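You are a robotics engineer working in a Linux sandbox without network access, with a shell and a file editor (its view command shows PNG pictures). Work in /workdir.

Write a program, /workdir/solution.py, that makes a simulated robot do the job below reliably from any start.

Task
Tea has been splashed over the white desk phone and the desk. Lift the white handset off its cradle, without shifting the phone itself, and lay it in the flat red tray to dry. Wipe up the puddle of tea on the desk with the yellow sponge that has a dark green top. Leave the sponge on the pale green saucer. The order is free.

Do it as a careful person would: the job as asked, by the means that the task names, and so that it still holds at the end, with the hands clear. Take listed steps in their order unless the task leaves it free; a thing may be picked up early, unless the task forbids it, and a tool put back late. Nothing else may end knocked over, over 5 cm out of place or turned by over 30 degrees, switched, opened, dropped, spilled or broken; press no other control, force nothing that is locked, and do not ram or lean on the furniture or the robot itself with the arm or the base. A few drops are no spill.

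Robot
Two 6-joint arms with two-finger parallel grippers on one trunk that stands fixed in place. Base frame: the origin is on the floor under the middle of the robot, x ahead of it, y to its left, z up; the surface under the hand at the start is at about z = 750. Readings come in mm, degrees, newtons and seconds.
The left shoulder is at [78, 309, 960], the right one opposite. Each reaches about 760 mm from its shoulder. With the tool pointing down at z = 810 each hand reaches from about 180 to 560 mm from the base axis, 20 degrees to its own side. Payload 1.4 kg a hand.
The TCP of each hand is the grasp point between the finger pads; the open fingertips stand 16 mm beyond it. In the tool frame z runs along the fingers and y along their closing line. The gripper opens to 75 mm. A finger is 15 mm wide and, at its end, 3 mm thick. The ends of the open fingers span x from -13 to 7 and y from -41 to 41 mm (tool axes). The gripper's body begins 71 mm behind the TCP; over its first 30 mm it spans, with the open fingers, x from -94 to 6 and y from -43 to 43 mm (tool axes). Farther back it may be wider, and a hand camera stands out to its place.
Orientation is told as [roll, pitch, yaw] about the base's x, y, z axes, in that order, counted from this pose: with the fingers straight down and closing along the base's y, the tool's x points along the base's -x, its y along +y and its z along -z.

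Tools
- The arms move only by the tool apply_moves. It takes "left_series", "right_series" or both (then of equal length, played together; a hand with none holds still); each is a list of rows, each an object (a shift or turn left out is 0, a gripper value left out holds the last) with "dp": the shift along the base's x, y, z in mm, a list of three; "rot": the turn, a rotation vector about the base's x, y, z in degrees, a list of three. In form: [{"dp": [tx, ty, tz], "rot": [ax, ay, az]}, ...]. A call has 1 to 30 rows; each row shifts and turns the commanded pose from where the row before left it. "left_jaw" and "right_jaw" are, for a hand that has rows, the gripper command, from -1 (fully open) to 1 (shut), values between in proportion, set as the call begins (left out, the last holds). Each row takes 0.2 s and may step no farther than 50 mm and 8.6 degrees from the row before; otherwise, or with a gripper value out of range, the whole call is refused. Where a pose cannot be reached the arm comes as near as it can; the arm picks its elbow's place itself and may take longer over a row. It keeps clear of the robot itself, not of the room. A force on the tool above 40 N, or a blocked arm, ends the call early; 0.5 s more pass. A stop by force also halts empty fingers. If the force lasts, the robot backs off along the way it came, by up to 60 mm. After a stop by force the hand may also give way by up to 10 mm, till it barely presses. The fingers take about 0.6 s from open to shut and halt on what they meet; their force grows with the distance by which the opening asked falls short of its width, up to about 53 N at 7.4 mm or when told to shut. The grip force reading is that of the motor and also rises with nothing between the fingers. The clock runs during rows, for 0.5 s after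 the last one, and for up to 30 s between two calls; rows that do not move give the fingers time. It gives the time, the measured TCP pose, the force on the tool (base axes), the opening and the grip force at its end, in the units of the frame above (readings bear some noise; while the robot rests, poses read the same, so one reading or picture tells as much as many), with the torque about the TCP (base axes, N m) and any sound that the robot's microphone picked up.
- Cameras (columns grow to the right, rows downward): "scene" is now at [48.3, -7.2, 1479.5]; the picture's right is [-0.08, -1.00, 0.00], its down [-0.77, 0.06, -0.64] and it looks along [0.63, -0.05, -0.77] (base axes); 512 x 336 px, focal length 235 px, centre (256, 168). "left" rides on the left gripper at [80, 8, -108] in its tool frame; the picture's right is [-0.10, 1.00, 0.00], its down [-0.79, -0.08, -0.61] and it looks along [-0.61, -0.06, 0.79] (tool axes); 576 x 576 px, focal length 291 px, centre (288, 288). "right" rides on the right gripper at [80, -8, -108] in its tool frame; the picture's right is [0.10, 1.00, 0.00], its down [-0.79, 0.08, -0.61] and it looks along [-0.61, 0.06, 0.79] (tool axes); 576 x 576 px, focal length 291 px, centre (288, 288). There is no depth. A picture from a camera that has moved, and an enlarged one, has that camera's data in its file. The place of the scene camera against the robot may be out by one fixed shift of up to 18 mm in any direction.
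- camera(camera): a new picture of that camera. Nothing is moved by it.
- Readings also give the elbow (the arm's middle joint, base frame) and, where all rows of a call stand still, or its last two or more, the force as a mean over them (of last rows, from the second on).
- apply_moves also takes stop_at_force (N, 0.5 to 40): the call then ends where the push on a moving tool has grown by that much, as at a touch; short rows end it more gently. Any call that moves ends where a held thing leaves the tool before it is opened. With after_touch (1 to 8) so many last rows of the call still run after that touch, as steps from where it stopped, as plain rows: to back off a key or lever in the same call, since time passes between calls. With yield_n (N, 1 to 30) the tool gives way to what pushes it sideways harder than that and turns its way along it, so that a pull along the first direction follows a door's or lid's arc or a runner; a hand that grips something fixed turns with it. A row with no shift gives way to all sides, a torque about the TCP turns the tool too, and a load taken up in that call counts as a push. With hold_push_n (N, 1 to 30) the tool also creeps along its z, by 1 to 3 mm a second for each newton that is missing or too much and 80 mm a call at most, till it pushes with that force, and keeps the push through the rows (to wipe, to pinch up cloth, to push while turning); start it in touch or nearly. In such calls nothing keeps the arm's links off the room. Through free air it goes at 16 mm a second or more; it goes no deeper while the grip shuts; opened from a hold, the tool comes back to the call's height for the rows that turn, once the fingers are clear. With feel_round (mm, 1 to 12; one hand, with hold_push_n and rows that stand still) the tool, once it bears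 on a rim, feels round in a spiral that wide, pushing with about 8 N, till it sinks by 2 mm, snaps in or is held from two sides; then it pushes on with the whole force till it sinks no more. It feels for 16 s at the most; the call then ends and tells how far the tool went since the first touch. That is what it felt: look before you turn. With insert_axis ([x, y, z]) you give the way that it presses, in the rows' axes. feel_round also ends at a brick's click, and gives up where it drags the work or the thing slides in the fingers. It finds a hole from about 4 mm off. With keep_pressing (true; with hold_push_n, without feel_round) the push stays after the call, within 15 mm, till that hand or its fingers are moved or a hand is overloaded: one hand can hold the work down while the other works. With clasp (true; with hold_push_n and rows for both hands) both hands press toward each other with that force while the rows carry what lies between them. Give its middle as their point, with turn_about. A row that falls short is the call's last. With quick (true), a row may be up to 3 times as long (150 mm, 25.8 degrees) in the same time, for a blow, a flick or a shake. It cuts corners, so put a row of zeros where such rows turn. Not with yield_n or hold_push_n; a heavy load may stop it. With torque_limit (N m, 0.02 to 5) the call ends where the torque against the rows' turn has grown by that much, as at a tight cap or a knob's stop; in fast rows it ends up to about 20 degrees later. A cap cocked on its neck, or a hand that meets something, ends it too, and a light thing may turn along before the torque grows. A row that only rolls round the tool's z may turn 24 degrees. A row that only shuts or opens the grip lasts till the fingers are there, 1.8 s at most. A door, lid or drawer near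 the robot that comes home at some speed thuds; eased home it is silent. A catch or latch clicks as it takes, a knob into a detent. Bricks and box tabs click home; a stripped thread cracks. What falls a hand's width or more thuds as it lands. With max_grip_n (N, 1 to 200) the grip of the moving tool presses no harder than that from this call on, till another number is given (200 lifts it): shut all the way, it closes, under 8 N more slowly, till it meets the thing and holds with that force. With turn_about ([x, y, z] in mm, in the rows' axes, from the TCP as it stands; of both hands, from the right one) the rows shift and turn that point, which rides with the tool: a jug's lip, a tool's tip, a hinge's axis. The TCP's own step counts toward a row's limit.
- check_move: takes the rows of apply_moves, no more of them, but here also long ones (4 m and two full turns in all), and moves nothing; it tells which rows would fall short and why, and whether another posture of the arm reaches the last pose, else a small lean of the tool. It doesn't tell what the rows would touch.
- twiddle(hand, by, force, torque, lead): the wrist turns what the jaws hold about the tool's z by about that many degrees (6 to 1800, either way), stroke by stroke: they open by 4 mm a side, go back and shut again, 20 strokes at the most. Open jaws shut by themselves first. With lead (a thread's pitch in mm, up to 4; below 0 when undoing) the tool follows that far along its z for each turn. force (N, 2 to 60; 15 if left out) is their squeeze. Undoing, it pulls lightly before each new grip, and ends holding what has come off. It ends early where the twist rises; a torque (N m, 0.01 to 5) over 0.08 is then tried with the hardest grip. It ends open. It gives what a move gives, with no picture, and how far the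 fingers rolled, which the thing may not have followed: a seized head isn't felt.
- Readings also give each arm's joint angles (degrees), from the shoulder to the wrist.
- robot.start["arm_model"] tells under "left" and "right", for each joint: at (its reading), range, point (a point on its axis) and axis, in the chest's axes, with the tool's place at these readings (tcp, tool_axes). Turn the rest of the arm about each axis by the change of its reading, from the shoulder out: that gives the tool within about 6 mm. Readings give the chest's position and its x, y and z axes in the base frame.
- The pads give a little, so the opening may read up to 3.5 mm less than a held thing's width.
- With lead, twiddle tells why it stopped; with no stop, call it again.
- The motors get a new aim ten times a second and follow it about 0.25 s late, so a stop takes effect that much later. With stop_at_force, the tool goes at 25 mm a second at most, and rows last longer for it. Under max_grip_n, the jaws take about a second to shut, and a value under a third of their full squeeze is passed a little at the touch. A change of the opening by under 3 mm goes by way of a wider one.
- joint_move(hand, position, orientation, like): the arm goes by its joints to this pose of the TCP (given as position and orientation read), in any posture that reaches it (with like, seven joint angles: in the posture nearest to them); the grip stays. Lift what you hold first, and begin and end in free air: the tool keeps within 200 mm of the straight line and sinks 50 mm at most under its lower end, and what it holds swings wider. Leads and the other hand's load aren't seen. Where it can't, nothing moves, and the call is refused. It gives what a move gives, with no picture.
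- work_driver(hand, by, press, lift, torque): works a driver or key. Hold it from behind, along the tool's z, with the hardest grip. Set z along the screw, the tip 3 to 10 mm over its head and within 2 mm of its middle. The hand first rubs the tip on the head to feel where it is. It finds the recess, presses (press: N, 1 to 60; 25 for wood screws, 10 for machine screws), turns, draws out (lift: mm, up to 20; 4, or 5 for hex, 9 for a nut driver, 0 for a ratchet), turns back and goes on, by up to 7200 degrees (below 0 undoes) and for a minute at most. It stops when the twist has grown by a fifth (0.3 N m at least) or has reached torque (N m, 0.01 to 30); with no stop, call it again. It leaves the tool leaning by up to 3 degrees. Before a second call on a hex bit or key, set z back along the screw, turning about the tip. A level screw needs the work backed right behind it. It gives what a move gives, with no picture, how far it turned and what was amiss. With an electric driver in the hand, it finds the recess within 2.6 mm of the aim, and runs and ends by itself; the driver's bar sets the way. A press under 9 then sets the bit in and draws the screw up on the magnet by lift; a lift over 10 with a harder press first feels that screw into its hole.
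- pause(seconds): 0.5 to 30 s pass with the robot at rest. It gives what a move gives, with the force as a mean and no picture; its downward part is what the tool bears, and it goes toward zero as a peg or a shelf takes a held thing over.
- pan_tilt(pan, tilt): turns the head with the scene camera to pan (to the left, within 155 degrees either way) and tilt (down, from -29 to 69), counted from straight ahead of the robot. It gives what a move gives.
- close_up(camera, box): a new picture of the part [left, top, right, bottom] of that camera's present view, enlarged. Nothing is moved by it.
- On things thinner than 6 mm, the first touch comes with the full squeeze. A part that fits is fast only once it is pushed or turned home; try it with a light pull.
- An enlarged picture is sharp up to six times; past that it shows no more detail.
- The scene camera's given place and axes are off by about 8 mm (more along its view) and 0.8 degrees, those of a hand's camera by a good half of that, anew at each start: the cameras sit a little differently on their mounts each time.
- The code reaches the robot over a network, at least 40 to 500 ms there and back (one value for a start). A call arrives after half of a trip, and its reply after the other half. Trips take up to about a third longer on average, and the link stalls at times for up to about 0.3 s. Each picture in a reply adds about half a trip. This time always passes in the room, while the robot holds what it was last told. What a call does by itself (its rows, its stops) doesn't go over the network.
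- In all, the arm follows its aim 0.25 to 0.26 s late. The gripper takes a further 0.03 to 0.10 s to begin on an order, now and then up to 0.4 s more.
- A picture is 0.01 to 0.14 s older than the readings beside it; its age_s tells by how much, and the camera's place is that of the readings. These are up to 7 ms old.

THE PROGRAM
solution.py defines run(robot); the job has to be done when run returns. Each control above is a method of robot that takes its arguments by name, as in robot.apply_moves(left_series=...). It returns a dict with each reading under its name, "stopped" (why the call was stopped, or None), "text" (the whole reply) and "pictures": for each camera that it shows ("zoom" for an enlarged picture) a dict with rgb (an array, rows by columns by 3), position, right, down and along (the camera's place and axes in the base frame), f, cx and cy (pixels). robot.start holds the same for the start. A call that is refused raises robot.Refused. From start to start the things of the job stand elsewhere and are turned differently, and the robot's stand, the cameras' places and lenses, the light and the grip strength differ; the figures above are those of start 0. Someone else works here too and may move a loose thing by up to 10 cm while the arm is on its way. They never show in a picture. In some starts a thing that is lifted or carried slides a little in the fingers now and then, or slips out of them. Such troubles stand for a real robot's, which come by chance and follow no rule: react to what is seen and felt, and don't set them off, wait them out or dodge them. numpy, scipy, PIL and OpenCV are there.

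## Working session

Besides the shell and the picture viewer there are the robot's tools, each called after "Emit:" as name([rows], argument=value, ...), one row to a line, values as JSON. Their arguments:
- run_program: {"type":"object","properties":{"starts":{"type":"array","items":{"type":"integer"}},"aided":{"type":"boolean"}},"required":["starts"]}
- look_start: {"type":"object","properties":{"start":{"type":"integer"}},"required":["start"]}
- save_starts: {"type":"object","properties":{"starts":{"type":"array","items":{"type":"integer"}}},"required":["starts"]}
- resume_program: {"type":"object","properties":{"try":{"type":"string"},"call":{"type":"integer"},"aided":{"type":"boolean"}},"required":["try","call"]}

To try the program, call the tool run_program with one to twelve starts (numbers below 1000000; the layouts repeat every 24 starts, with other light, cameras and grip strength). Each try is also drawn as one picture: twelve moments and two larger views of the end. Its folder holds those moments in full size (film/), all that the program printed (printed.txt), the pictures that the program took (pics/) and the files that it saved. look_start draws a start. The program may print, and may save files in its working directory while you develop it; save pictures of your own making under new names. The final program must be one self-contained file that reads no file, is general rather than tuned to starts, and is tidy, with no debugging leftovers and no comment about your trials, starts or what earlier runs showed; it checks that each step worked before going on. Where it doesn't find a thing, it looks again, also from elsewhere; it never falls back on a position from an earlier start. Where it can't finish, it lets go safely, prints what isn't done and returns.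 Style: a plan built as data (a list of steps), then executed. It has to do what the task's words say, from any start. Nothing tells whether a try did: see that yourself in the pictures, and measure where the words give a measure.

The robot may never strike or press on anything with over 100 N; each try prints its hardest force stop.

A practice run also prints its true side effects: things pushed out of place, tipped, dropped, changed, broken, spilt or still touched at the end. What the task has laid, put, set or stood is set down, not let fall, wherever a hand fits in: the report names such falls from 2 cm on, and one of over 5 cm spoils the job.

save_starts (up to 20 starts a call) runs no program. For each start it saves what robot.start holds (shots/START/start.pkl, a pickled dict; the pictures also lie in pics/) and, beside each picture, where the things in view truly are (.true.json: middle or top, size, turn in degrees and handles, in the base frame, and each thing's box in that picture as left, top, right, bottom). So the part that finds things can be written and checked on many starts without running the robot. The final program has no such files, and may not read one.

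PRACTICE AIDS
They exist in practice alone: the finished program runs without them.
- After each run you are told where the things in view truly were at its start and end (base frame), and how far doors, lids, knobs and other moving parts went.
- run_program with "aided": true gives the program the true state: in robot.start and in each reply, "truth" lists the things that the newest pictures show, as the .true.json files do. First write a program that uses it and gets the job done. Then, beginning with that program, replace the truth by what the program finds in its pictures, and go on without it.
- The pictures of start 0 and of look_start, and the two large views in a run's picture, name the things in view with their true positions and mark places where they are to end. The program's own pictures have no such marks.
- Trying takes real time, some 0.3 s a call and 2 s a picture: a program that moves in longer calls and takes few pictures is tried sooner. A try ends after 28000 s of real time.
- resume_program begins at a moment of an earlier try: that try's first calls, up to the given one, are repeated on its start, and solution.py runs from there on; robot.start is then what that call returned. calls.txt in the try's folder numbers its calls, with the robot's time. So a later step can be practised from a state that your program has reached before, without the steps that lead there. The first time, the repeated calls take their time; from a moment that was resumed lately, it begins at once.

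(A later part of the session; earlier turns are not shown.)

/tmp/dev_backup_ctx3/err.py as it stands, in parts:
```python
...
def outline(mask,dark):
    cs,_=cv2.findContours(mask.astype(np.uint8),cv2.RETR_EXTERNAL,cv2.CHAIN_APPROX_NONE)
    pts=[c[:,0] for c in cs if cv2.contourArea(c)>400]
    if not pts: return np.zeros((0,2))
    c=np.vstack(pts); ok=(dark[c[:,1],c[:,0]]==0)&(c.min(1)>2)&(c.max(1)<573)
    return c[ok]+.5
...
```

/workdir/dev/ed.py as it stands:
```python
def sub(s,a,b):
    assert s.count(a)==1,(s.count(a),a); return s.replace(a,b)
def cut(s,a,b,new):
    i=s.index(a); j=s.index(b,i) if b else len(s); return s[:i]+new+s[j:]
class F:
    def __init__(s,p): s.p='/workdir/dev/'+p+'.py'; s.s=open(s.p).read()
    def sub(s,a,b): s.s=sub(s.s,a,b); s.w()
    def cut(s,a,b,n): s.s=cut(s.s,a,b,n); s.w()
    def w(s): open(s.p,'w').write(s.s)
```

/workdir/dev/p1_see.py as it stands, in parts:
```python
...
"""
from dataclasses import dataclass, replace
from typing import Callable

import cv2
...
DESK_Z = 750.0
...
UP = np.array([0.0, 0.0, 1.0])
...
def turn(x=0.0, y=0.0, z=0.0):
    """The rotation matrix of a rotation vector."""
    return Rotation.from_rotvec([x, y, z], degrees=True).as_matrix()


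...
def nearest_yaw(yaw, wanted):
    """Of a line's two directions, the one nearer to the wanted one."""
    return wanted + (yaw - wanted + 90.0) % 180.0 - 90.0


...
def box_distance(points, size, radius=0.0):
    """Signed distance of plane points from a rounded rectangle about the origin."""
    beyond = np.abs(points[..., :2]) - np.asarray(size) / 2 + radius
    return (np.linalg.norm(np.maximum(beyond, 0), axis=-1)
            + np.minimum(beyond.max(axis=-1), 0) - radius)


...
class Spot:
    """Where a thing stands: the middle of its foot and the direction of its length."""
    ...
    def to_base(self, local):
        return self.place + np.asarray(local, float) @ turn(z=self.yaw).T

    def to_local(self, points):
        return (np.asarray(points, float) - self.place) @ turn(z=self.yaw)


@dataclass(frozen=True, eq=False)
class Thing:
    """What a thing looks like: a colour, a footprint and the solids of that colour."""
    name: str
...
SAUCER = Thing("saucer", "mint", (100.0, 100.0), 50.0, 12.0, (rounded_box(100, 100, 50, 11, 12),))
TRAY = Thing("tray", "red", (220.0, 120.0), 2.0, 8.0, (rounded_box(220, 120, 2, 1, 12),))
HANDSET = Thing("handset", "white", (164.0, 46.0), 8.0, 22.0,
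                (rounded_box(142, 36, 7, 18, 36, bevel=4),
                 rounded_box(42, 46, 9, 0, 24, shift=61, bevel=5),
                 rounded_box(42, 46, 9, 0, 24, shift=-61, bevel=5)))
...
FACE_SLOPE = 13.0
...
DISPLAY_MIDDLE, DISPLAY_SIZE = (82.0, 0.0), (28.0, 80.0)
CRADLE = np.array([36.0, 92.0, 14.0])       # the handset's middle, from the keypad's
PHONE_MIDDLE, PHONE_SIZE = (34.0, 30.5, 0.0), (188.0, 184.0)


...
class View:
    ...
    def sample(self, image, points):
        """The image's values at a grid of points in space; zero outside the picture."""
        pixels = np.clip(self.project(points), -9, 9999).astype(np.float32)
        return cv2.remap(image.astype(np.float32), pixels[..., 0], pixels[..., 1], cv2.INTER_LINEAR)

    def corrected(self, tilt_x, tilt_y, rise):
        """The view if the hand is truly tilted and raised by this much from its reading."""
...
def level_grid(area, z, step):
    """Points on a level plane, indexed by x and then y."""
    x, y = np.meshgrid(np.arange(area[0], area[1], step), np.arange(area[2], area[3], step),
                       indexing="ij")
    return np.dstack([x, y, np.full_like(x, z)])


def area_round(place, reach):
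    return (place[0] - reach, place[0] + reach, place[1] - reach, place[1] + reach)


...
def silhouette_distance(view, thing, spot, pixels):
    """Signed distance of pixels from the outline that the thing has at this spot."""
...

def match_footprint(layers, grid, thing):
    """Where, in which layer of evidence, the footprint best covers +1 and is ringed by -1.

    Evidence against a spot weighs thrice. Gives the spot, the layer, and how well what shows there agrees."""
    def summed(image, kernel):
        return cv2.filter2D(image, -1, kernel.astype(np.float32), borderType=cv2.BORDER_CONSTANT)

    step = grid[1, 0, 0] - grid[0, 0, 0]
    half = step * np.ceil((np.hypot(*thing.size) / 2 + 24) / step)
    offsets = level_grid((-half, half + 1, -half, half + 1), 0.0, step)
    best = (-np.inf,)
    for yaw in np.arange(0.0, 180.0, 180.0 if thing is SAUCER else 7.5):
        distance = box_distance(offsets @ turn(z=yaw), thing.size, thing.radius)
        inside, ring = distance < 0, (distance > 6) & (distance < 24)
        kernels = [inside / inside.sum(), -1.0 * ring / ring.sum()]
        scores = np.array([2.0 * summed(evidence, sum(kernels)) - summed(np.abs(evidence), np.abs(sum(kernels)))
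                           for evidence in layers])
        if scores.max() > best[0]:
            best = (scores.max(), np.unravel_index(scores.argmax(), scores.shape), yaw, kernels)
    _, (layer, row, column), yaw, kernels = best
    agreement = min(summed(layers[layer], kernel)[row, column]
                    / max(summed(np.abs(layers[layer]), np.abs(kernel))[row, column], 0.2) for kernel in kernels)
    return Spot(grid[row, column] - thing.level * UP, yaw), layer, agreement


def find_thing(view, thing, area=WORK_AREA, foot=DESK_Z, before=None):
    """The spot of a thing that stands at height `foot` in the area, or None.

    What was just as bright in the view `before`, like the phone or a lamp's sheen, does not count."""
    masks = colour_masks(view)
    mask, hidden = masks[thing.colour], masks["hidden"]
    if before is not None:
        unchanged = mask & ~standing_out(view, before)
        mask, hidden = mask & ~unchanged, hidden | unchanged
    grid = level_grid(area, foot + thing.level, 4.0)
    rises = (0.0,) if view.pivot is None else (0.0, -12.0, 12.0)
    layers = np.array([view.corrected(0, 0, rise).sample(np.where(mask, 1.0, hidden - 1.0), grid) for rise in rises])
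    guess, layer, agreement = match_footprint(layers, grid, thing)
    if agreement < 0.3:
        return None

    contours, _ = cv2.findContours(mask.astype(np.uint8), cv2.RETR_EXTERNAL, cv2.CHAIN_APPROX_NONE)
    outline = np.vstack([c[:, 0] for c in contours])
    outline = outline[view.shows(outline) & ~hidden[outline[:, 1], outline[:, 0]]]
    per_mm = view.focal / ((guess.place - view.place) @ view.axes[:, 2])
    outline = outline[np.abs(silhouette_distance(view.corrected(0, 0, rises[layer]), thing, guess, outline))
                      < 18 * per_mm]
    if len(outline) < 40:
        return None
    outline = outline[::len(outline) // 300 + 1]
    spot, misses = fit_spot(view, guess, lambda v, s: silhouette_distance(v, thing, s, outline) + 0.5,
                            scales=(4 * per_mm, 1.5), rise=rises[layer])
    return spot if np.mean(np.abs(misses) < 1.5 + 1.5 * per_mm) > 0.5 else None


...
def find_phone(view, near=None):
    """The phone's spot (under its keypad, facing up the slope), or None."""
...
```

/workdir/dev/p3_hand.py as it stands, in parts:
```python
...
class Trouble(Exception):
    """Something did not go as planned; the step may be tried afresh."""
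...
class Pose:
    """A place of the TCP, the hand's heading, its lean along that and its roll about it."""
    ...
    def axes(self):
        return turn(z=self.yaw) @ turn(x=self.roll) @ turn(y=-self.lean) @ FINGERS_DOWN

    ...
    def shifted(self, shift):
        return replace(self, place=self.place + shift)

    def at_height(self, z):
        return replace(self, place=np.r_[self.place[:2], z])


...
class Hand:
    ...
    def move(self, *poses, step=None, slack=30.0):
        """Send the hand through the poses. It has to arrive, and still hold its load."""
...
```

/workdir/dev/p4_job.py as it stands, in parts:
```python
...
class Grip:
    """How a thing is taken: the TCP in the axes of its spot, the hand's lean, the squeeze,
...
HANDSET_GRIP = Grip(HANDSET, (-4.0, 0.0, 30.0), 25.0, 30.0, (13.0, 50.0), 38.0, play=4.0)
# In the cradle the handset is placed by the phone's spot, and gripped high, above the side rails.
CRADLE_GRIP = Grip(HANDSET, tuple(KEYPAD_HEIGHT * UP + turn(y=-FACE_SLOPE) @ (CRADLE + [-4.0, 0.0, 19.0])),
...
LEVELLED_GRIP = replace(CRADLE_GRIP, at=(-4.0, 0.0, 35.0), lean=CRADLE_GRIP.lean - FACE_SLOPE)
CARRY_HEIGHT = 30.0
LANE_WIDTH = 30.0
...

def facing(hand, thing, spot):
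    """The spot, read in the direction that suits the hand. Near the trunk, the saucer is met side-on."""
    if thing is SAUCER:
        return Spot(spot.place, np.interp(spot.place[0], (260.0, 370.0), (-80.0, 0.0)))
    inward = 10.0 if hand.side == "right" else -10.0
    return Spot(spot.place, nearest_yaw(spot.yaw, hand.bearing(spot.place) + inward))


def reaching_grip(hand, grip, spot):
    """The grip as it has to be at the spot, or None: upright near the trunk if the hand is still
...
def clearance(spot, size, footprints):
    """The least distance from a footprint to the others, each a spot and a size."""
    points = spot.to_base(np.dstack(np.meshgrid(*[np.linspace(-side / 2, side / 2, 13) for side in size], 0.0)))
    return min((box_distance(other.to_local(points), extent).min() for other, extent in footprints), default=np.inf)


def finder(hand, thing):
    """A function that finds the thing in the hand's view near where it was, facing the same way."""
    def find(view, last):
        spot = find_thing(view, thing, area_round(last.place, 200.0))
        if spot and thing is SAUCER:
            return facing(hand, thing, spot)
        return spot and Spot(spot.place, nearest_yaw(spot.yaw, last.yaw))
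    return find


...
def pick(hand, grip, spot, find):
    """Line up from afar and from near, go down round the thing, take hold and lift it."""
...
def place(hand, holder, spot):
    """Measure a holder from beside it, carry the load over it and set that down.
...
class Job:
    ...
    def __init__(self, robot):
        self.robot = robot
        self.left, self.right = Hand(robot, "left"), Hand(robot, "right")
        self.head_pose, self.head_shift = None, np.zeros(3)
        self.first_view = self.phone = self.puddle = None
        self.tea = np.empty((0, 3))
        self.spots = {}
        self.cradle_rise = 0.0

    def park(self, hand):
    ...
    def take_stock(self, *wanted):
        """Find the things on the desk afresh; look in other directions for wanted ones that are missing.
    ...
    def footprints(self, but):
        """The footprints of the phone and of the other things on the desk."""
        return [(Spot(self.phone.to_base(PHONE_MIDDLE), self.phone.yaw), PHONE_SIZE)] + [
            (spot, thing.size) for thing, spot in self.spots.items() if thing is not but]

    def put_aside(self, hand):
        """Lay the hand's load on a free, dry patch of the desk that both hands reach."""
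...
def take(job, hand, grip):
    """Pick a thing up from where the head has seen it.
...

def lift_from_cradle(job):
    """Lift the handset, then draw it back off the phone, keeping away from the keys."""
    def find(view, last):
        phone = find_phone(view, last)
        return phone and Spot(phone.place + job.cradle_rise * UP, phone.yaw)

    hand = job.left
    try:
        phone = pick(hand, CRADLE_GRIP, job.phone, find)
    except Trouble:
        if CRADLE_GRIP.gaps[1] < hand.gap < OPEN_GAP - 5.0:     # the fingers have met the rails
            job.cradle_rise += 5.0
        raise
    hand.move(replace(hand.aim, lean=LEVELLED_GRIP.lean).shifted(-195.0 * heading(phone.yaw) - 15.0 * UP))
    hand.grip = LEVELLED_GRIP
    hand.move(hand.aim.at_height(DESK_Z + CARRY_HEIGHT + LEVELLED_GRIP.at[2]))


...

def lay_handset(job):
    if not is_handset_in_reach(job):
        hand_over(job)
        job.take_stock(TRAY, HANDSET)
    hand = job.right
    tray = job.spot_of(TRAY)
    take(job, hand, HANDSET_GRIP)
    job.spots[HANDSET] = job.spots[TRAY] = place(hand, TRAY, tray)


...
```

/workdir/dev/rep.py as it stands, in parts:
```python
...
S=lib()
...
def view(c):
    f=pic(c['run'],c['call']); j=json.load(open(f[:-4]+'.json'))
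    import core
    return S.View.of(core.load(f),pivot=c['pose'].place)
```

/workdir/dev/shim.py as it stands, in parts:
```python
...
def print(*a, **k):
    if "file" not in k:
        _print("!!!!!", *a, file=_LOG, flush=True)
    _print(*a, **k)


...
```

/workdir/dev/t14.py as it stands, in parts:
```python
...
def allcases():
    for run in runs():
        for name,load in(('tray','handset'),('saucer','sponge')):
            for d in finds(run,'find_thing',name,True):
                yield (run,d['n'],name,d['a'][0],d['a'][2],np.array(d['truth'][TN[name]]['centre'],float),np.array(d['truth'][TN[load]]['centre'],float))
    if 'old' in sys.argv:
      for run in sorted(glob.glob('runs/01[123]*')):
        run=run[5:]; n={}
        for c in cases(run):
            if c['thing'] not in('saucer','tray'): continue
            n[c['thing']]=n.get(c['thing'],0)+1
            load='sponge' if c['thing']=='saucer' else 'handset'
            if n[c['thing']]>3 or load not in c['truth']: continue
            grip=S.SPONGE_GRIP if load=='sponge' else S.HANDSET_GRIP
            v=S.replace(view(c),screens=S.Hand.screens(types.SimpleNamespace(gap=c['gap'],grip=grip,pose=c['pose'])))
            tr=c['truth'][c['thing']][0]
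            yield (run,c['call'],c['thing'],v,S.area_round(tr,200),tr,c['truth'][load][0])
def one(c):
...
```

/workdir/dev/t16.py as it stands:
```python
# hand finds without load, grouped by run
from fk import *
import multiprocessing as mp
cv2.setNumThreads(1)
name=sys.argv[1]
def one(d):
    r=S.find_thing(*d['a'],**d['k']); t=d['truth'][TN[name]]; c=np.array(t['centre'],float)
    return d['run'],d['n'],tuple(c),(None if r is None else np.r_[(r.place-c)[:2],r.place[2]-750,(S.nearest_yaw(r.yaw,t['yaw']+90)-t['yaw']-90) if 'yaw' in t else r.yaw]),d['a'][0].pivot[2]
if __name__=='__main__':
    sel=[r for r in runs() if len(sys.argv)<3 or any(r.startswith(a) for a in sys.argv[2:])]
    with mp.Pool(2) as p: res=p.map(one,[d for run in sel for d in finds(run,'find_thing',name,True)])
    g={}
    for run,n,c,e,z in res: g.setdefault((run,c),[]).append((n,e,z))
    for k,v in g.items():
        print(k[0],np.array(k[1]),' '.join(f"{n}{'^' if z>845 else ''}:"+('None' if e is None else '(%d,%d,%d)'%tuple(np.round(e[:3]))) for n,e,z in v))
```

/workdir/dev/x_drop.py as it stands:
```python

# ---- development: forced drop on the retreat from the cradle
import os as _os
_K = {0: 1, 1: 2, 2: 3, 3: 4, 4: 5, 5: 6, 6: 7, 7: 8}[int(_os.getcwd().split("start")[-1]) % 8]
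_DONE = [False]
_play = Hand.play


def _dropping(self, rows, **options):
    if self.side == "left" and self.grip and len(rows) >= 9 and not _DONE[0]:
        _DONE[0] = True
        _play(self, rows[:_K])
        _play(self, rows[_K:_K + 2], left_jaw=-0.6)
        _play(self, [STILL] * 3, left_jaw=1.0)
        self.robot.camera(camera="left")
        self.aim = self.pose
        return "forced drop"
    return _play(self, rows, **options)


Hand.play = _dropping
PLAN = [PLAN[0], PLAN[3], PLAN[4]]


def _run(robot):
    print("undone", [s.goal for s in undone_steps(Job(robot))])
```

```bash
cd /workdir && cat > dev/e5.py <<'EOF'
from ed import F
p=F('p1_see')
p.cut('def match_footprint(','def find_thing(','''def match_footprint(views, evidence, area, foot, thing):
    """Where in the area, and in which of the views, the footprint best covers evidence of +1
    and is ringed by -1. Evidence against a spot weighs thrice.

    Gives the spot, the view's number, and how well what shows there agrees."""
    def summed(image, kernel):
        return cv2.matchTemplate(image, kernel.astype(np.float32), cv2.TM_CCORR)

    step = 4.0
    half = step * np.ceil((np.hypot(*thing.size) / 2 + 24) / step)
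    offsets = level_grid((-half, half + 1, -half, half + 1), 0.0, step)
    grid = level_grid(np.add(area, (-half, half, -half, half)), foot + thing.level, step)
    layers = [view.sample(evidence, grid) for view in views]
    best = (-np.inf,)
    for yaw in np.arange(0.0, 180.0, 180.0 if thing is SAUCER else 7.5):
        distance = box_distance(offsets @ turn(z=yaw), thing.size, thing.radius)
        inside, ring = distance < 0, (distance > 6) & (distance < 24)
        kernels = [inside / inside.sum(), -1.0 * ring / ring.sum()]
        scores = np.array([2.0 * summed(layer, sum(kernels)) - summed(np.abs(layer), np.abs(sum(kernels)))
                           for layer in layers])
        if scores.max() > best[0]:
            best = (scores.max(), np.unravel_index(scores.argmax(), scores.shape), yaw, kernels)
    _, (number, row, column), yaw, kernels = best
    patch = layers[number][row:row + len(offsets), column:column + len(offsets)]
    agreement = min((patch * kernel).sum() / max(np.abs(patch * kernel).sum(), 0.2) for kernel in kernels)
    return Spot(np.array([area[0] + step * row, area[2] + step * column, foot]), yaw), number, agreement


''')
p.sub('''    """The spot of a thing that stands at height `foot` in the area, or None.
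''','''    """The spot of a thing that stands at height `foot` with its middle in the area, or None.
''')
p.cut('''    grid = level_grid(area, foot + thing.level, 4.0)''','''    if agreement < 0.3''','''    rises = (0.0,) if view.pivot is None else (0.0, -12.0, 12.0)
    views = [view.corrected(0.0, 0.0, rise) for rise in rises]
    guess, number, agreement = match_footprint(views, np.where(mask, 1.0, hidden - 1.0), area, foot, thing)
''')
p.sub('''    outline = outline[np.abs(silhouette_distance(view.corrected(0, 0, rises[layer]), thing, guess, outline))
                      < 18 * per_mm]
''','''    outline = outline[np.abs(silhouette_distance(views[number], thing, guess, outline)) < 18 * per_mm]
''')
p.sub('rise=rises[layer]','rise=rises[number]')
p.sub('''CRADLE = np.array([36.0, 92.0, 14.0])       # the handset's middle, from the keypad's
PHONE_MIDDLE, PHONE_SIZE = (34.0, 30.5, 0.0), (188.0, 184.0)
''','''# In the axes of the phone's spot: its housing, and the middle of the handset in the cradle.
HOUSING, HOUSING_SIZE = Spot(np.array([34.0, 30.5, 0.0]), 0.0), (188.0, 184.0)
CRADLE = Spot(np.array([32.0, 92.0, 61.7]), 0.0)
''')
p.sub('''    def to_local(self, points):
        return (np.asarray(points, float) - self.place) @ turn(z=self.yaw)
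''','''    def to_local(self, points):
        return (np.asarray(points, float) - self.place) @ turn(z=self.yaw)

    def carrying(self, part):
        """The spot of a part that is given in this spot's axes."""
        return Spot(self.to_base(part.place), self.yaw + part.yaw)
''')

p=F('p4_job')
p.cut('# In the cradle the handset is placed','CARRY_HEIGHT = ','''# On the phone the handset slopes, and is placed by its middle. It is gripped high, above the side rails.
SLOPING_GRIP = Grip(HANDSET, (-8.0, 0.0, 17.6), 28.0, 30.0, (26.0, 42.0), 38.0)
LEVELLED_GRIP = replace(SLOPING_GRIP, at=(-4.0, 0.0, 35.0), lean=SLOPING_GRIP.lean - FACE_SLOPE)
# Each new try at it is shifted, in case it sits on the cradle's ledge or the height was misjudged.
SEAT_SHIFTS = ((0.0, 0.0, 0.0), (-17.0, 0.0, 1.0), (-15.0, 0.0, -7.0))
LEANING_HEIGHT = 39.0       # of the handset's middle, with one end on the phone and one on the desk
''')
p.sub('''def finder(hand, thing):
    """A function that finds the thing in the hand's view near where it was, facing the same way."""
    def find(view, last):
        spot = find_thing(view, thing, area_round(last.place, 200.0))
''','''def finder(hand, thing):
    """A function that finds the thing in the hand's view near where it was, facing the same way."""
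    def find(view, last):
        spot = find_thing(view, thing, area_round(last.place, LEEWAYS[hand.side]))
''')
p.sub('''

def facing(''','''# How far from its expected spot a hand believes to see a thing. On the left much else is white.
LEEWAYS = {"left": 40.0, "right": 130.0}


def facing(''')
p.sub("        self.cradle_rise = 0.0\n","        self.seat_shifts = cycle(SEAT_SHIFTS)\n")
p.sub("[(Spot(self.phone.to_base(PHONE_MIDDLE), self.phone.yaw), PHONE_SIZE)] + [","[(self.phone.carrying(HOUSING), HOUSING_SIZE)] + [")
p.cut('def lift_from_cradle(','def lay_handset(','''def handset_seat(job):
    """The handset's middle and direction in the phone's axes; None if it lies clear of the phone.

    On the phone it does not show, unless it has slid down and has one end on the desk."""
    seen = job.spots.get(HANDSET)
    if seen is None:
        return CRADLE
    head = job.first_view.place
    ray = seen.place + HANDSET.level * UP - head
    middle = job.phone.to_local(head + ray * (DESK_Z + LEANING_HEIGHT - head[2]) / ray[2])
    seat = Spot(middle, nearest_yaw(seen.yaw - job.phone.yaw, 0.0))
    if clearance(seat, HANDSET.size, [(HOUSING, HOUSING_SIZE)]) > 0.0:
        return None
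    return seat if middle[0] < -25.0 else CRADLE


def lift_off_phone(job, seat):
    """Lift the handset, then draw it back off the phone, keeping away from the keys."""
    def find(view, _):
        phone = find_phone(view, job.phone)
        return phone and phone.carrying(seat)

    hand = job.left
    seat = Spot(seat.to_base(next(job.seat_shifts)), seat.yaw)
    job.spots.pop(HANDSET, None)
    try:
        pick(hand, SLOPING_GRIP, job.phone.carrying(seat), find)
        back = turn(z=job.phone.yaw) @ [-165.0 - seat.place[0], 0.0, 47.0 - seat.place[2]]
        hand.move(replace(hand.aim, lean=LEVELLED_GRIP.lean).shifted(back))
    except Loss as loss:
        raise Trouble(f"{loss} at the phone") from loss
    hand.grip = LEVELLED_GRIP
    hand.move(hand.aim.at_height(DESK_Z + CARRY_HEIGHT + LEVELLED_GRIP.at[2]))


def hand_over(job):
    """The left hand lays the handset where the right hand can take it."""
    hand, seat = job.left, handset_seat(job)
    hand.move(Pose(np.array([300.0, job.phone.carrying(CRADLE).place[1], 960.0]), job.phone.yaw, 10.0))
    if seat:
        lift_off_phone(job, seat)
    else:
        take(job, hand, HANDSET_GRIP)
    job.put_aside(hand)


def is_handset_in_reach(job):
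    job.take_stock(TRAY)
    return handset_seat(job) is None and bool(
        reaching_grip(job.right, HANDSET_GRIP, facing(job.right, HANDSET, job.spots[HANDSET])))


''')
p=F('p1_see')
p.sub("from dataclasses import dataclass, replace\n","from dataclasses import dataclass, replace\nfrom itertools import cycle\n")
EOF
python3 dev/e5.py; python3 - <<'EOF'
import sys; sys.path.insert(0,'dev')
from rep import *
R=S.turn(y=-13); print(40*S.UP+R@[36,92,14], R@[-4,0,19], R@[-16,0,5],R@[-16,0,-4])
EOF
sed -i 's/S.area_round(tr,200)/S.area_round(tr,130)/; s/d\[.a.\]\[2\],np.array(d/np.add(d["a"][2],(70,-70,70,-70)) if d["a"][2][1]-d["a"][2][0]>390 else d["a"][2],np.array(d/' dev/t14.py; time python3 dev/t14.py old; python3 dev/t12.py; python3 dev/t16.py handset 017;  python3 dev/t16.py sponge
```

```text
[31.92800757 92.         61.73941886] [-8.17155029  0.         17.61322701] [-16.71467631   0.           1.27263345] [-14.69011682   0.          -7.49669713]
tray 41 none 0 mean [-1.9  0.5] sd [10.4  3.6]
   015_start9 129 tray [-67.8   7.2] [-17.4   1. ] -1.7
   015_start9 189 tray [-94.    0.9] [-45.1   0.8] 0.0
   011_start0 123 tray [-3.1 -3.9] [12.3 -8. ] 8.0
   012_start2 227 tray [-6.  -3.9] [12.1 -3.4] 15.2
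   012_start3 126 tray [5. 9.] [12.9 -0.4] 8.5
   012_start3 129 tray [-2. -3.] [14.3 -2.6] 7.7
   012_start3 173 tray [ 3. 10.] [12.8  0. ] 9.1
   013_start2 322 tray [-68.   2.] [-17.   -2.3] 14.1
saucer 33 none 2 mean [ 1.5 -0.4] sd [4.3 2.8]
   013_start6 54 saucer [1.2 0.8] None None
   013_start7 54 saucer [-1.   0.1] None None
018_start1 42 [457. 202. 791.] -7.0 -> [ 5.7 30.1] 4.1 BAD
1 of 89
017_start10 [378. -10. 768.] 100^:(3,-9,-6) 104:(7,-5,-4) 108:(7,-3,-4) 112:(6,-4,-4) 116:(7,-4,-4) 120:(6,-4,-4) 124:(7,-4,-3)
017_start10 [413. -54. 768.] 147^:(4,-3,-2)
017_start10 [349.   7. 768.] 151:(0,10,0) 155:(5,-6,-3) 159:(9,-5,-5) 163:(6,-4,0) 167:(4,-3,0) 171:(7,1,0) 184^:(10,-3,-1) 188:(4,-2,-1) 192:(8,-2,-3) 196:(3,-1,-2) 200:(7,1,0) 204:(8,1,0) 208:(4,-1,1)
015_start12 [245. -89. 766.] 16^:(-5,3,6) 20:(-3,0,5)
015_start16 [ 341. -163.  766.] 16^:(-2,-1,2) 20:(-1,-1,1) 24:(-1,-1,1)
015_start2 [ 388. -154.  766.] 16^:(-3,4,4) 20:(-1,6,2) 24:(-1,6,2)
015_start5 [ 290. -131.  766.] 16^:(3,-6,2) 20:(3,-5,2)
015_start5 [335. 116. 766.] 35^:(3,-9,1) 39:(6,-9,1) 43:(6,-9,2)
015_start9 [298. -61. 766.] 16^:(2,-1,1) 20:(2,-1,0)
017_start10 [ 396. -100.  766.] 16^:(0,-4,-1) 20:(0,-4,-2)
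real	0m40.155s
user	1m9.263s
sys	0m4.871s
```

```bash
cd /workdir && cp dev/p1_see.py /tmp/p1_keep.py && cat > dev/e6.py <<'EOF'
from ed import F
p=F('p1_see')
p.sub("< 18 * per_mm]\n","< 28 * per_mm]\n")
p.sub("scales=(4 * per_mm, 1.5)","scales=(6 * per_mm, 1.5)")
p.sub("    return spot if np.mean(np.abs(misses) < 1.5 + 1.5 * per_mm) > 0.5 else None","    close, near = (np.sum(np.abs(misses) < limit) for limit in (1.5 + 1.5 * per_mm, 18 * per_mm))\n    return spot if close > 0.5 * near else None")
EOF
python3 dev/e6.py; python3 dev/t14.py old; python3 dev/t12.py; python3 dev/t16.py handset;  python3 dev/t16.py sponge
```

```text
tray 41 none 0 mean [-1.6  0.6] sd [10.2  3.6]
   015_start9 189 tray [-94.    0.9] [-45.1   0.8] 0.0
   011_start0 123 tray [-3.1 -3.9] [12.3 -8. ] 8.0
   012_start2 227 tray [-6.  -3.9] [12.1 -3.4] 15.2
   012_start3 126 tray [5. 9.] [12.9 -0.4] 8.5
   012_start3 129 tray [-2. -3.] [14.3 -2.6] 7.7
   012_start3 173 tray [ 3. 10.] [12.8  0. ] 9.1
   013_start2 322 tray [-68.   2.] [-17.   -2.3] 14.1
saucer 33 none 2 mean [ 1.5 -0.4] sd [4.3 2.8]
   013_start6 54 saucer [1.2 0.8] None None
   013_start7 54 saucer [-1.   0.1] None None
018_start1 42 [457. 202. 791.] -7.0 -> [ 6.2 30.1] 4.1 BAD
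1 of 89
015_start12 [362.  15. 768.] 115^:(1,2,2) 119:(6,7,0) 123:(5,7,0)
015_start16 [385.  14. 768.] 115^:(2,-8,-8) 119:(6,-4,-3) 123:(7,-2,-3) 127:(6,-3,-2)
015_start2 [376.   3. 768.] 112^:(-1,5,3) 116:(5,10,2) 120:(5,11,2)
015_start5 [366. -59. 768.] 143^:(4,-15,-8) 147:(8,-8,-5) 151:(7,-7,-5)
015_start9 [389.  14. 768.] 110^:(2,-8,-3) 114:(6,-3,-1) 118:(5,-6,-1)
015_start9 [ 602. -146.  776.] 159^:(-5,23,6) 163^:(5,11,3) 170:(-1,-2,21) 174:(3,14,5)
017_start10 [378. -10. 768.] 100^:(2,-9,-6) 104:(6,-5,-4) 108:(6,-3,-3) 112:(5,-4,-4) 116:(7,-4,-4) 120:(6,-4,-4) 124:(7,-4,-3)
017_start10 [413. -54. 768.] 147^:(4,-3,-2)
017_start10 [349.   7. 768.] 151:(-1,10,0) 155:(2,-5,6) 159:(8,-5,-4) 163:(6,-4,0) 167:(2,-1,0) 171:(7,2,1) 184^:(-6,-10,1) 188:(3,-2,0) 192:(7,0,-2) 196:(1,0,1) 200:(7,1,1) 204:(6,1,1) 208:(2,-1,3)
018_start1 [457. 202. 791.] 55^:(1,107,-2) 59^:(-35,115,3) 80^:(-12,109,-2) 84^:(87,125,-3) 116^:(-17,108,-1) 120^:(-50,119,2) 142^:(-13,107,-1) 146^:(88,119,-3) 150^:(-92,124,3) 172^:(-10,108,-2) 176^:(85,122,-3)
015_start12 [245. -89. 766.] 16^:(-5,3,6) 20:(-3,0,5)
015_start16 [ 341. -163.  766.] 16^:(-2,-1,2) 20:(-1,-1,1) 24:(-1,-1,1)
015_start2 [ 388. -154.  766.] 16^:(-3,4,4) 20:(-1,6,2) 24:(-1,6,2)
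015_start5 [ 290. -131.  766.] 16^:(3,-6,2) 20:(3,-5,2)
015_start5 [335. 116. 766.] 35^:(3,-9,1) 39:(6,-9,1) 43:(6,-9,2)
015_start9 [298. -61. 766.] 16^:(2,-1,1) 20:(2,-1,0)
017_start10 [ 396. -100.  766.] 16^:(0,-4,-1) 20:(0,-4,-2)
```

```bash
cd /workdir && cp /tmp/p1_keep.py dev/p1_see.py && cat > dev/e6.py <<'EOF'
from ed import F
p=F('p1_see')
p.sub("    outline = outline[np.abs(silhouette_distance(views[number], thing, guess, outline)) < 18 * per_mm]\n",
"""    doubt = max(18.0, thing.size[0] / 8) * per_mm
    outline = outline[np.abs(silhouette_distance(views[number], thing, guess, outline)) < doubt]
""")
EOF
python3 dev/e6.py; python3 dev/t14.py | head -4; python3 dev/t16.py handset 015_start9 017; bash dev/mk.sh dev/p4_job.py; cat dev/x_drop.py >> solution.py
```

```text
tray 17 none 0 mean [-5.6  1.5] sd [10.8  3.2]
   015_start9 189 tray [-94.    0.9] [-45.1   0.8] 0.0
saucer 12 none 0 mean [-0.1  0.1] sd [1.4 1. ]
015_start9 [389.  14. 768.] 110^:(3,-9,-3) 114:(6,-3,-1) 118:(5,-4,-1)
015_start9 [ 602. -146.  776.] 159^:(-5,23,6) 163^:(5,11,3) 170:(2,10,6) 174:(3,9,6)
017_start10 [378. -10. 768.] 100^:(2,-9,-6) 104:(7,-5,-4) 108:(6,-3,-4) 112:(5,-4,-4) 116:(7,-4,-4) 120:(6,-4,-4) 124:(7,-4,-3)
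017_start10 [413. -54. 768.] 147^:(4,-3,-2)
017_start10 [349.   7. 768.] 151:(-1,10,0) 155:(5,-6,-3) 159:(9,-5,-5) 163:(6,-4,-1) 167:(3,-2,0) 171:(7,1,0) 184^:(10,-2,-1) 188:(3,-2,0) 192:(7,0,-2) 196:(2,0,0) 200:(7,1,0) 204:(8,0,0) 208:(4,-1,0)
```

Emit:
run_program(starts=[0,1,3,5,6], aided=true)

```text
start 0: the program ran to its end; ended at 162 s after 124 calls; force stops 0; side effects: sponge was laid on the spill, not wiped over it; picture: runs/019_start0/film.png
truly, at the start (base frame, mm): cordless phone handset middle [569.0, 225.0, 811.0], turned -87.0 degrees; void card tray bed top [600.0, -120.0, 754.0], turned -90.0 degrees; sponge middle [474.0, -108.0, 766.0]; saucer middle [477.0, -310.0, 756.0], turned 61.0 degrees; white printer scanner lid middle [570.0, 558.0, 921.0], turned to -0.0 degrees (shut 0.0, open 80.0); white printer middle [568.0, 578.0, 841.0], turned -178.0 degrees; void card tray middle [600.0, -120.0, 756.0], turned -90.0 degrees; desk phone hash key middle [518.0, 105.0, 784.0], slid to -0.0 (shut 0.0, open 2.0); desk phone nine key middle [537.0, 106.0, 788.0], slid to -0.0 (shut 0.0, open 2.0); desk phone zero key middle [517.0, 126.0, 783.0], slid to -0.0 (shut 0.0, open 2.0); desk phone six key middle [556.0, 107.0, 792.0], slid to -0.0 (shut 0.0, open 2.0); desk phone eight key middle [536.0, 127.0, 788.0], slid to -0.0 (shut 0.0, open 2.0); desk phone star key middle [516.0, 147.0, 783.0], slid to -0.0 (shut 0.0, open 2.0); desk phone three key middle [575.0, 109.0, 797.0], slid to -0.0 (shut 0.0, open 2.0); desk phone five key middle [555.0, 128.0, 792.0], slid to -0.0 (shut 0.0, open 2.0); desk phone seven key middle [535.0, 148.0, 787.0], slid to -0.0 (shut 0.0, open 2.0)
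truly, at the end (base frame, mm): cordless phone handset middle [600.0, -125.0, 772.0], turned 0.0 degrees; void card tray bed top [600.0, -120.0, 754.0], turned -90.0 degrees; sponge middle [474.0, -108.0, 766.0]; saucer middle [477.0, -310.0, 756.0], turned 61.0 degrees; white printer scanner lid middle [570.0, 558.0, 921.0], turned to -0.0 degrees (shut 0.0, open 80.0); white printer middle [568.0, 578.0, 841.0], turned -178.0 degrees
truly, parts that move: white printer scanner lid turns from 0 (shut) to 80 (open) degrees: -0 at the start, -0 to -0 on the way, -0 at the end; desk phone hash key slides from 0 (shut) to 2 (open) mm: -0 at the start, -0 to -0 on the way, -0 at the end; desk phone nine key slides from 0 (shut) to 2 (open) mm: -0 at the start, -0 to -0 on the way, -0 at the end; desk phone zero key slides from 0 (shut) to 2 (open) mm: -0 at the start, -0 to -0 on the way, -0 at the end; desk phone six key slides from 0 (shut) to 2 (open) mm: -0 at the start, -0 to -0 on the way, -0 at the end; desk phone eight key slides from 0 (shut) to 2 (open) mm: -0 at the start, -0 to -0 on the way, -0 at the end; desk phone star key slides from 0 (shut) to 2 (open) mm: -0 at the start, -0 to -0 on the way, -0 at the end; desk phone three key slides from 0 (shut) to 2 (open) mm: -0 at the start, -0 to -0 on the way, -0 at the end
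Trouble: the left hand does not hold the handset at the phone
undone []

start 1: the program ran to its end; ended at 211 s after 145 calls; force stops 0; side effects: sponge was laid on the spill, not wiped over it; cordless phone handset was let fall 3 cm into its place; picture: runs/019_start1/film.png
truly, at the start (base frame, mm): cordless phone handset middle [569.0, 175.0, 811.0], turned -87.0 degrees; void card tray bed top [600.0, -170.0, 754.0], turned -90.0 degrees; sponge middle [466.0, -146.0, 766.0]; saucer middle [409.0, -453.0, 756.0], turned -31.0 degrees; white printer scanner lid middle [570.0, 508.0, 921.0], turned to -0.0 degrees (shut 0.0, open 80.0); white printer middle [568.0, 528.0, 841.0], turned -178.0 degrees; void card tray middle [600.0, -170.0, 756.0], turned -90.0 degrees; desk phone hash key middle [518.0, 55.0, 784.0], slid to -0.0 (shut 0.0, open 2.0); white printer cord middle [689.0, 308.0, 762.0]; desk phone nine key middle [537.0, 56.0, 788.0], slid to -0.0 (shut 0.0, open 2.0); desk phone zero key middle [517.0, 76.0, 783.0], slid to -0.0 (shut 0.0, open 2.0); desk phone six key middle [556.0, 57.0, 792.0], slid to -0.0 (shut 0.0, open 2.0); desk phone eight key middle [536.0, 77.0, 788.0], slid to -0.0 (shut 0.0, open 2.0); desk phone three key middle [575.0, 59.0, 797.0], slid to -0.0 (shut 0.0, open 2.0); desk phone star key middle [516.0, 97.0, 783.0], slid to -0.0 (shut 0.0, open 2.0); desk phone five key middle [555.0, 78.0, 792.0], slid to -0.0 (shut 0.0, open 2.0)
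truly, at the end (base frame, mm): cordless phone handset middle [468.0, 184.0, 790.0], turned -106.0 degrees; void card tray bed top [600.0, -170.0, 754.0], turned -90.0 degrees; sponge middle [466.0, -146.0, 766.0]; saucer middle [409.0, -453.0, 756.0], turned -31.0 degrees; white printer scanner lid middle [570.0, 508.0, 921.0], turned to -0.0 degrees (shut 0.0, open 80.0); white printer middle [568.0, 528.0, 841.0], turned -178.0 degrees; gift box cord handle middle [422.0, -805.0, 891.0], turned to 138.0 degrees (shut -25.0, open 138.0)
truly, parts that move: white printer scanner lid turns from 0 (shut) to 80 (open) degrees: -0 at the start, -0 to -0 on the way, -0 at the end; desk phone hash key slides from 0 (shut) to 2 (open) mm: -0 at the start, -0 to -0 on the way, -0 at the end; desk phone nine key slides from 0 (shut) to 2 (open) mm: -0 at the start, -0 to -0 on the way, -0 at the end; desk phone zero key slides from 0 (shut) to 2 (open) mm: -0 at the start, -0 to -0 on the way, -0 at the end; desk phone six key slides from 0 (shut) to 2 (open) mm: -0 at the start, -0 to -0 on the way, -0 at the end; desk phone eight key slides from 0 (shut) to 2 (open) mm: -0 at the start, -0 to -0 on the way, -0 at the end; desk phone three key slides from 0 (shut) to 2 (open) mm: -0 at the start, -0 to -0 on the way, -0 at the end; desk phone star key slides from 0 (shut) to 2 (open) mm: -0 at the start, -0 to -0 on the way, -0 at the end
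Trouble: the left hand does not hold the handset at the phone
Trouble: the left hand does not see what it was sent to
Trouble: the left hand does not see what it was sent to
Trouble: the left hand does not come to rest in line
Trouble: the left hand does not see what it was sent to
Trouble: the left hand does not see what it was sent to
undone ['lift the handset off its cradle', 'lay the handset in the tray']

start 3: the program ran to its end; ended at 146 s after 121 calls; force stops 0; side effects: sponge was laid on the spill, not wiped over it; cordless phone handset was let fall 4 cm into its place; picture: runs/019_start3/film.png
truly, at the start (base frame, mm): cordless phone handset middle [569.0, 225.0, 811.0], turned -87.0 degrees; void card tray bed top [600.0, -120.0, 754.0], turned -90.0 degrees; sponge middle [341.0, -88.0, 766.0]; saucer middle [324.0, -397.0, 756.0], turned -134.0 degrees; white printer scanner lid middle [570.0, 558.0, 921.0], turned to -0.0 degrees (shut 0.0, open 80.0); white printer middle [568.0, 578.0, 841.0], turned -178.0 degrees; void card tray middle [600.0, -120.0, 756.0], turned -90.0 degrees; desk phone hash key middle [518.0, 105.0, 784.0], slid to -0.0 (shut 0.0, open 2.0); desk phone nine key middle [537.0, 106.0, 788.0], slid to -0.0 (shut 0.0, open 2.0); desk phone zero key middle [517.0, 126.0, 783.0], slid to -0.0 (shut 0.0, open 2.0); desk phone six key middle [556.0, 107.0, 792.0], slid to -0.0 (shut 0.0, open 2.0); desk phone eight key middle [536.0, 127.0, 788.0], slid to -0.0 (shut 0.0, open 2.0); desk phone star key middle [516.0, 147.0, 783.0], slid to -0.0 (shut 0.0, open 2.0); desk phone seven key middle [535.0, 148.0, 787.0], slid to -0.0 (shut 0.0, open 2.0); desk phone four key middle [553.0, 149.0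, 791.0], slid to -0.0 (shut 0.0, open 2.0)
truly, at the end (base frame, mm): cordless phone handset middle [459.0, 233.0, 789.0], turned -106.0 degrees; void card tray bed top [600.0, -120.0, 754.0], turned -90.0 degrees; sponge middle [341.0, -88.0, 766.0]; saucer middle [324.0, -397.0, 756.0], turned -134.0 degrees; white printer scanner lid middle [570.0, 558.0, 921.0], turned to -0.0 degrees (shut 0.0, open 80.0); gift box cord handle middle [422.0, -755.0, 891.0], turned to 138.0 degrees (shut -25.0, open 138.0); white printer middle [568.0, 578.0, 841.0], turned -178.0 degrees
truly, parts that move: white printer scanner lid turns from 0 (shut) to 80 (open) degrees: -0 at the start, -0 to -0 on the way, -0 at the end; desk phone hash key slides from 0 (shut) to 2 (open) mm: -0 at the start, -0 to -0 on the way, -0 at the end; desk phone nine key slides from 0 (shut) to 2 (open) mm: -0 at the start, -0 to -0 on the way, -0 at the end; desk phone zero key slides from 0 (shut) to 2 (open) mm: -0 at the start, -0 to -0 on the way, -0 at the end; desk phone six key slides from 0 (shut) to 2 (open) mm: -0 at the start, -0 to -0 on the way, -0 at the end; desk phone eight key slides from 0 (shut) to 2 (open) mm: -0 at the start, -0 to -0 on the way, -0 at the end; desk phone star key slides from 0 (shut) to 2 (open) mm: -0 at the start, -0 to -0 on the way, -0 at the end; desk phone seven key slides from 0 (shut) to 2 (open) mm: -0 at the start, -0 to -0 on the way, -0 at the end
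Trouble: the left hand does not hold the handset at the phone
Trouble: the left hand does not see what it was sent to
Trouble: the left hand does not see what it was sent to
Trouble: the left hand does not see what it was sent to
Trouble: the left hand does not see what it was sent to
Trouble: the left hand does not see what it was sent to
undone ['lift the handset off its cradle', 'lay the handset in the tray']

start 5: the program ran to its end; ended at 210 s after 161 calls; force stops 0; side effects: sponge was laid on the spill, not wiped over it; picture: runs/019_start5/film.png
truly, at the start (base frame, mm): cordless phone handset middle [519.0, 175.0, 811.0], turned -87.0 degrees; void card tray bed top [550.0, -170.0, 754.0], turned -90.0 degrees; sponge middle [290.0, -131.0, 766.0]; saucer middle [456.0, -403.0, 756.0], turned -20.0 degrees; white printer scanner lid middle [520.0, 508.0, 921.0], turned to -0.0 degrees (shut 0.0, open 80.0); void card tray middle [550.0, -170.0, 756.0], turned -90.0 degrees; white printer middle [518.0, 528.0, 841.0], turned -178.0 degrees; desk phone hash key middle [468.0, 55.0, 784.0], slid to -0.0 (shut 0.0, open 2.0); desk phone nine key middle [487.0, 56.0, 788.0], slid to -0.0 (shut 0.0, open 2.0); desk phone six key middle [506.0, 58.0, 792.0], slid to -0.0 (shut 0.0, open 2.0); desk phone three key middle [525.0, 59.0, 797.0], slid to -0.0 (shut 0.0, open 2.0); desk phone zero key middle [467.0, 76.0, 783.0], slid to -0.0 (shut 0.0, open 2.0); desk phone eight key middle [486.0, 77.0, 788.0], slid to -0.0 (shut 0.0, open 2.0); desk phone five key middle [505.0, 78.0, 792.0], slid to -0.0 (shut 0.0, open 2.0); desk phone two key middle [524.0, 80.0, 796.0], slid to -0.0 (shut 0.0, open 2.0); desk phone star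 key middle [466.0, 97.0, 783.0], slid to -0.0 (shut 0.0, open 2.0)
truly, at the end (base frame, mm): cordless phone handset middle [548.0, -178.0, 772.0], turned 0.0 degrees; void card tray bed top [550.0, -170.0, 754.0], turned -90.0 degrees; sponge middle [290.0, -131.0, 766.0]; saucer middle [456.0, -403.0, 756.0], turned -20.0 degrees; white printer scanner lid middle [520.0, 508.0, 921.0], turned to -0.0 degrees (shut 0.0, open 80.0); white printer middle [518.0, 528.0, 841.0], turned -178.0 degrees; gift box cord handle middle [372.0, -805.0, 891.0], turned to 138.0 degrees (shut -25.0, open 138.0)
truly, parts that move: white printer scanner lid turns from 0 (shut) to 80 (open) degrees: -0 at the start, -0 to -0 on the way, -0 at the end; desk phone hash key slides from 0 (shut) to 2 (open) mm: -0 at the start, -0 to -0 on the way, -0 at the end; desk phone nine key slides from 0 (shut) to 2 (open) mm: -0 at the start, -0 to -0 on the way, -0 at the end; desk phone six key slides from 0 (shut) to 2 (open) mm: -0 at the start, -0 to -0 on the way, -0 at the end; desk phone three key slides from 0 (shut) to 2 (open) mm: -0 at the start, -0 to -0 on the way, -0 at the end; desk phone zero key slides from 0 (shut) to 2 (open) mm: -0 at the start, -0 to -0 on the way, -0 at the end; desk phone eight key slides from 0 (shut) to 2 (open) mm: -0 at the start, -0 to -0 on the way, -0 at the end; desk phone five key slides from 0 (shut) to 2 (open) mm: -0 at the start, -0 to -0 on the way, -0 at the end
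Trouble: the left hand does not hold the handset at the phone
Trouble: the left hand does not see what it was sent to
Trouble: the left hand does not see what it was sent to
undone ['lift the handset off its cradle']

start 6: the program ran to its end; ended at 187 s after 146 calls; force stops 0; side effects: sponge was laid on the spill, not wiped over it; picture: runs/019_start6/film.png
truly, at the start (base frame, mm): cordless phone handset middle [569.0, 275.0, 811.0], turned -87.0 degrees; void card tray bed top [600.0, -70.0, 754.0], turned -90.0 degrees; sponge middle [353.0, -44.0, 766.0]; saucer middle [388.0, -260.0, 756.0], turned 126.0 degrees; white printer scanner lid middle [570.0, 608.0, 921.0], turned to -0.0 degrees (shut 0.0, open 80.0); white printer middle [568.0, 628.0, 841.0], turned -178.0 degrees; void card tray middle [600.0, -70.0, 756.0], turned -90.0 degrees; desk phone star key middle [516.0, 197.0, 783.0], slid to -0.0 (shut 0.0, open 2.0); desk phone seven key middle [535.0, 198.0, 787.0], slid to -0.0 (shut 0.0, open 2.0); white printer cord middle [689.0, 408.0, 762.0]; desk phone four key middle [553.0, 199.0, 791.0], slid to -0.0 (shut 0.0, open 2.0); desk phone hash key middle [518.0, 155.0, 784.0], slid to -0.0 (shut 0.0, open 2.0); desk phone zero key middle [517.0, 176.0, 783.0], slid to -0.0 (shut 0.0, open 2.0); desk phone one key middle [572.0, 201.0, 796.0], slid to -0.0 (shut 0.0, open 2.0); desk phone nine key middle [537.0, 156.0, 788.0], slid to -0.0 (shut 0.0, open 2.0); desk phone eight key middle [536.0, 177.0, 788.0], slid to -0.0 (shut 0.0, open 2.0)
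truly, at the end (base frame, mm): cordless phone handset middle [614.0, -78.0, 772.0], turned 2.0 degrees; void card tray bed top [600.0, -70.0, 754.0], turned -90.0 degrees; sponge middle [516.0, -221.0, 766.0]; saucer middle [388.0, -260.0, 756.0], turned 127.0 degrees; gift box cord handle middle [422.0, -705.0, 891.0], turned to 138.0 degrees (shut -25.0, open 138.0); white printer scanner lid middle [570.0, 608.0, 921.0], turned to -0.0 degrees (shut 0.0, open 80.0); gift box middle [485.0, -706.0, 838.0], turned -91.0 degrees; white printer middle [568.0, 628.0, 841.0], turned -178.0 degrees; desk phone star key middle [516.0, 197.0, 783.0], slid to -0.0 (shut 0.0, open 2.0); desk phone seven key middle [535.0, 198.0, 787.0], slid to -0.0 (shut 0.0, open 2.0); desk phone zero key middle [517.0, 176.0, 783.0], slid to -0.0 (shut 0.0, open 2.0)
truly, parts that move: white printer scanner lid turns from 0 (shut) to 80 (open) degrees: -0 at the start, -0 to -0 on the way, -0 at the end; desk phone star key slides from 0 (shut) to 2 (open) mm: -0 at the start, -0 to -0 on the way, -0 at the end; desk phone seven key slides from 0 (shut) to 2 (open) mm: -0 at the start, -0 to -0 on the way, -0 at the end; desk phone four key slides from 0 (shut) to 2 (open) mm: -0 at the start, -0 to -0 on the way, -0 at the end; desk phone hash key slides from 0 (shut) to 2 (open) mm: -0 at the start, -0 to -0 on the way, -0 at the end; desk phone zero key slides from 0 (shut) to 2 (open) mm: -0 at the start, -0 to -0 on the way, -0 at the end; desk phone one key slides from 0 (shut) to 2 (open) mm: -0 at the start, -0 to -0 on the way, -0 at the end; desk phone nine key slides from 0 (shut) to 2 (open) mm: -0 at the start, -0 to -0 on the way, -0 at the end
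Trouble: the left hand does not hold the handset at the phone
Trouble: the left hand does not see what it was sent to
Trouble: the left hand does not see what it was sent to
Trouble: the left hand was stopped: out of reach
Trouble: the left hand was stopped: out of reach
undone ['lift the handset off its cradle']
```

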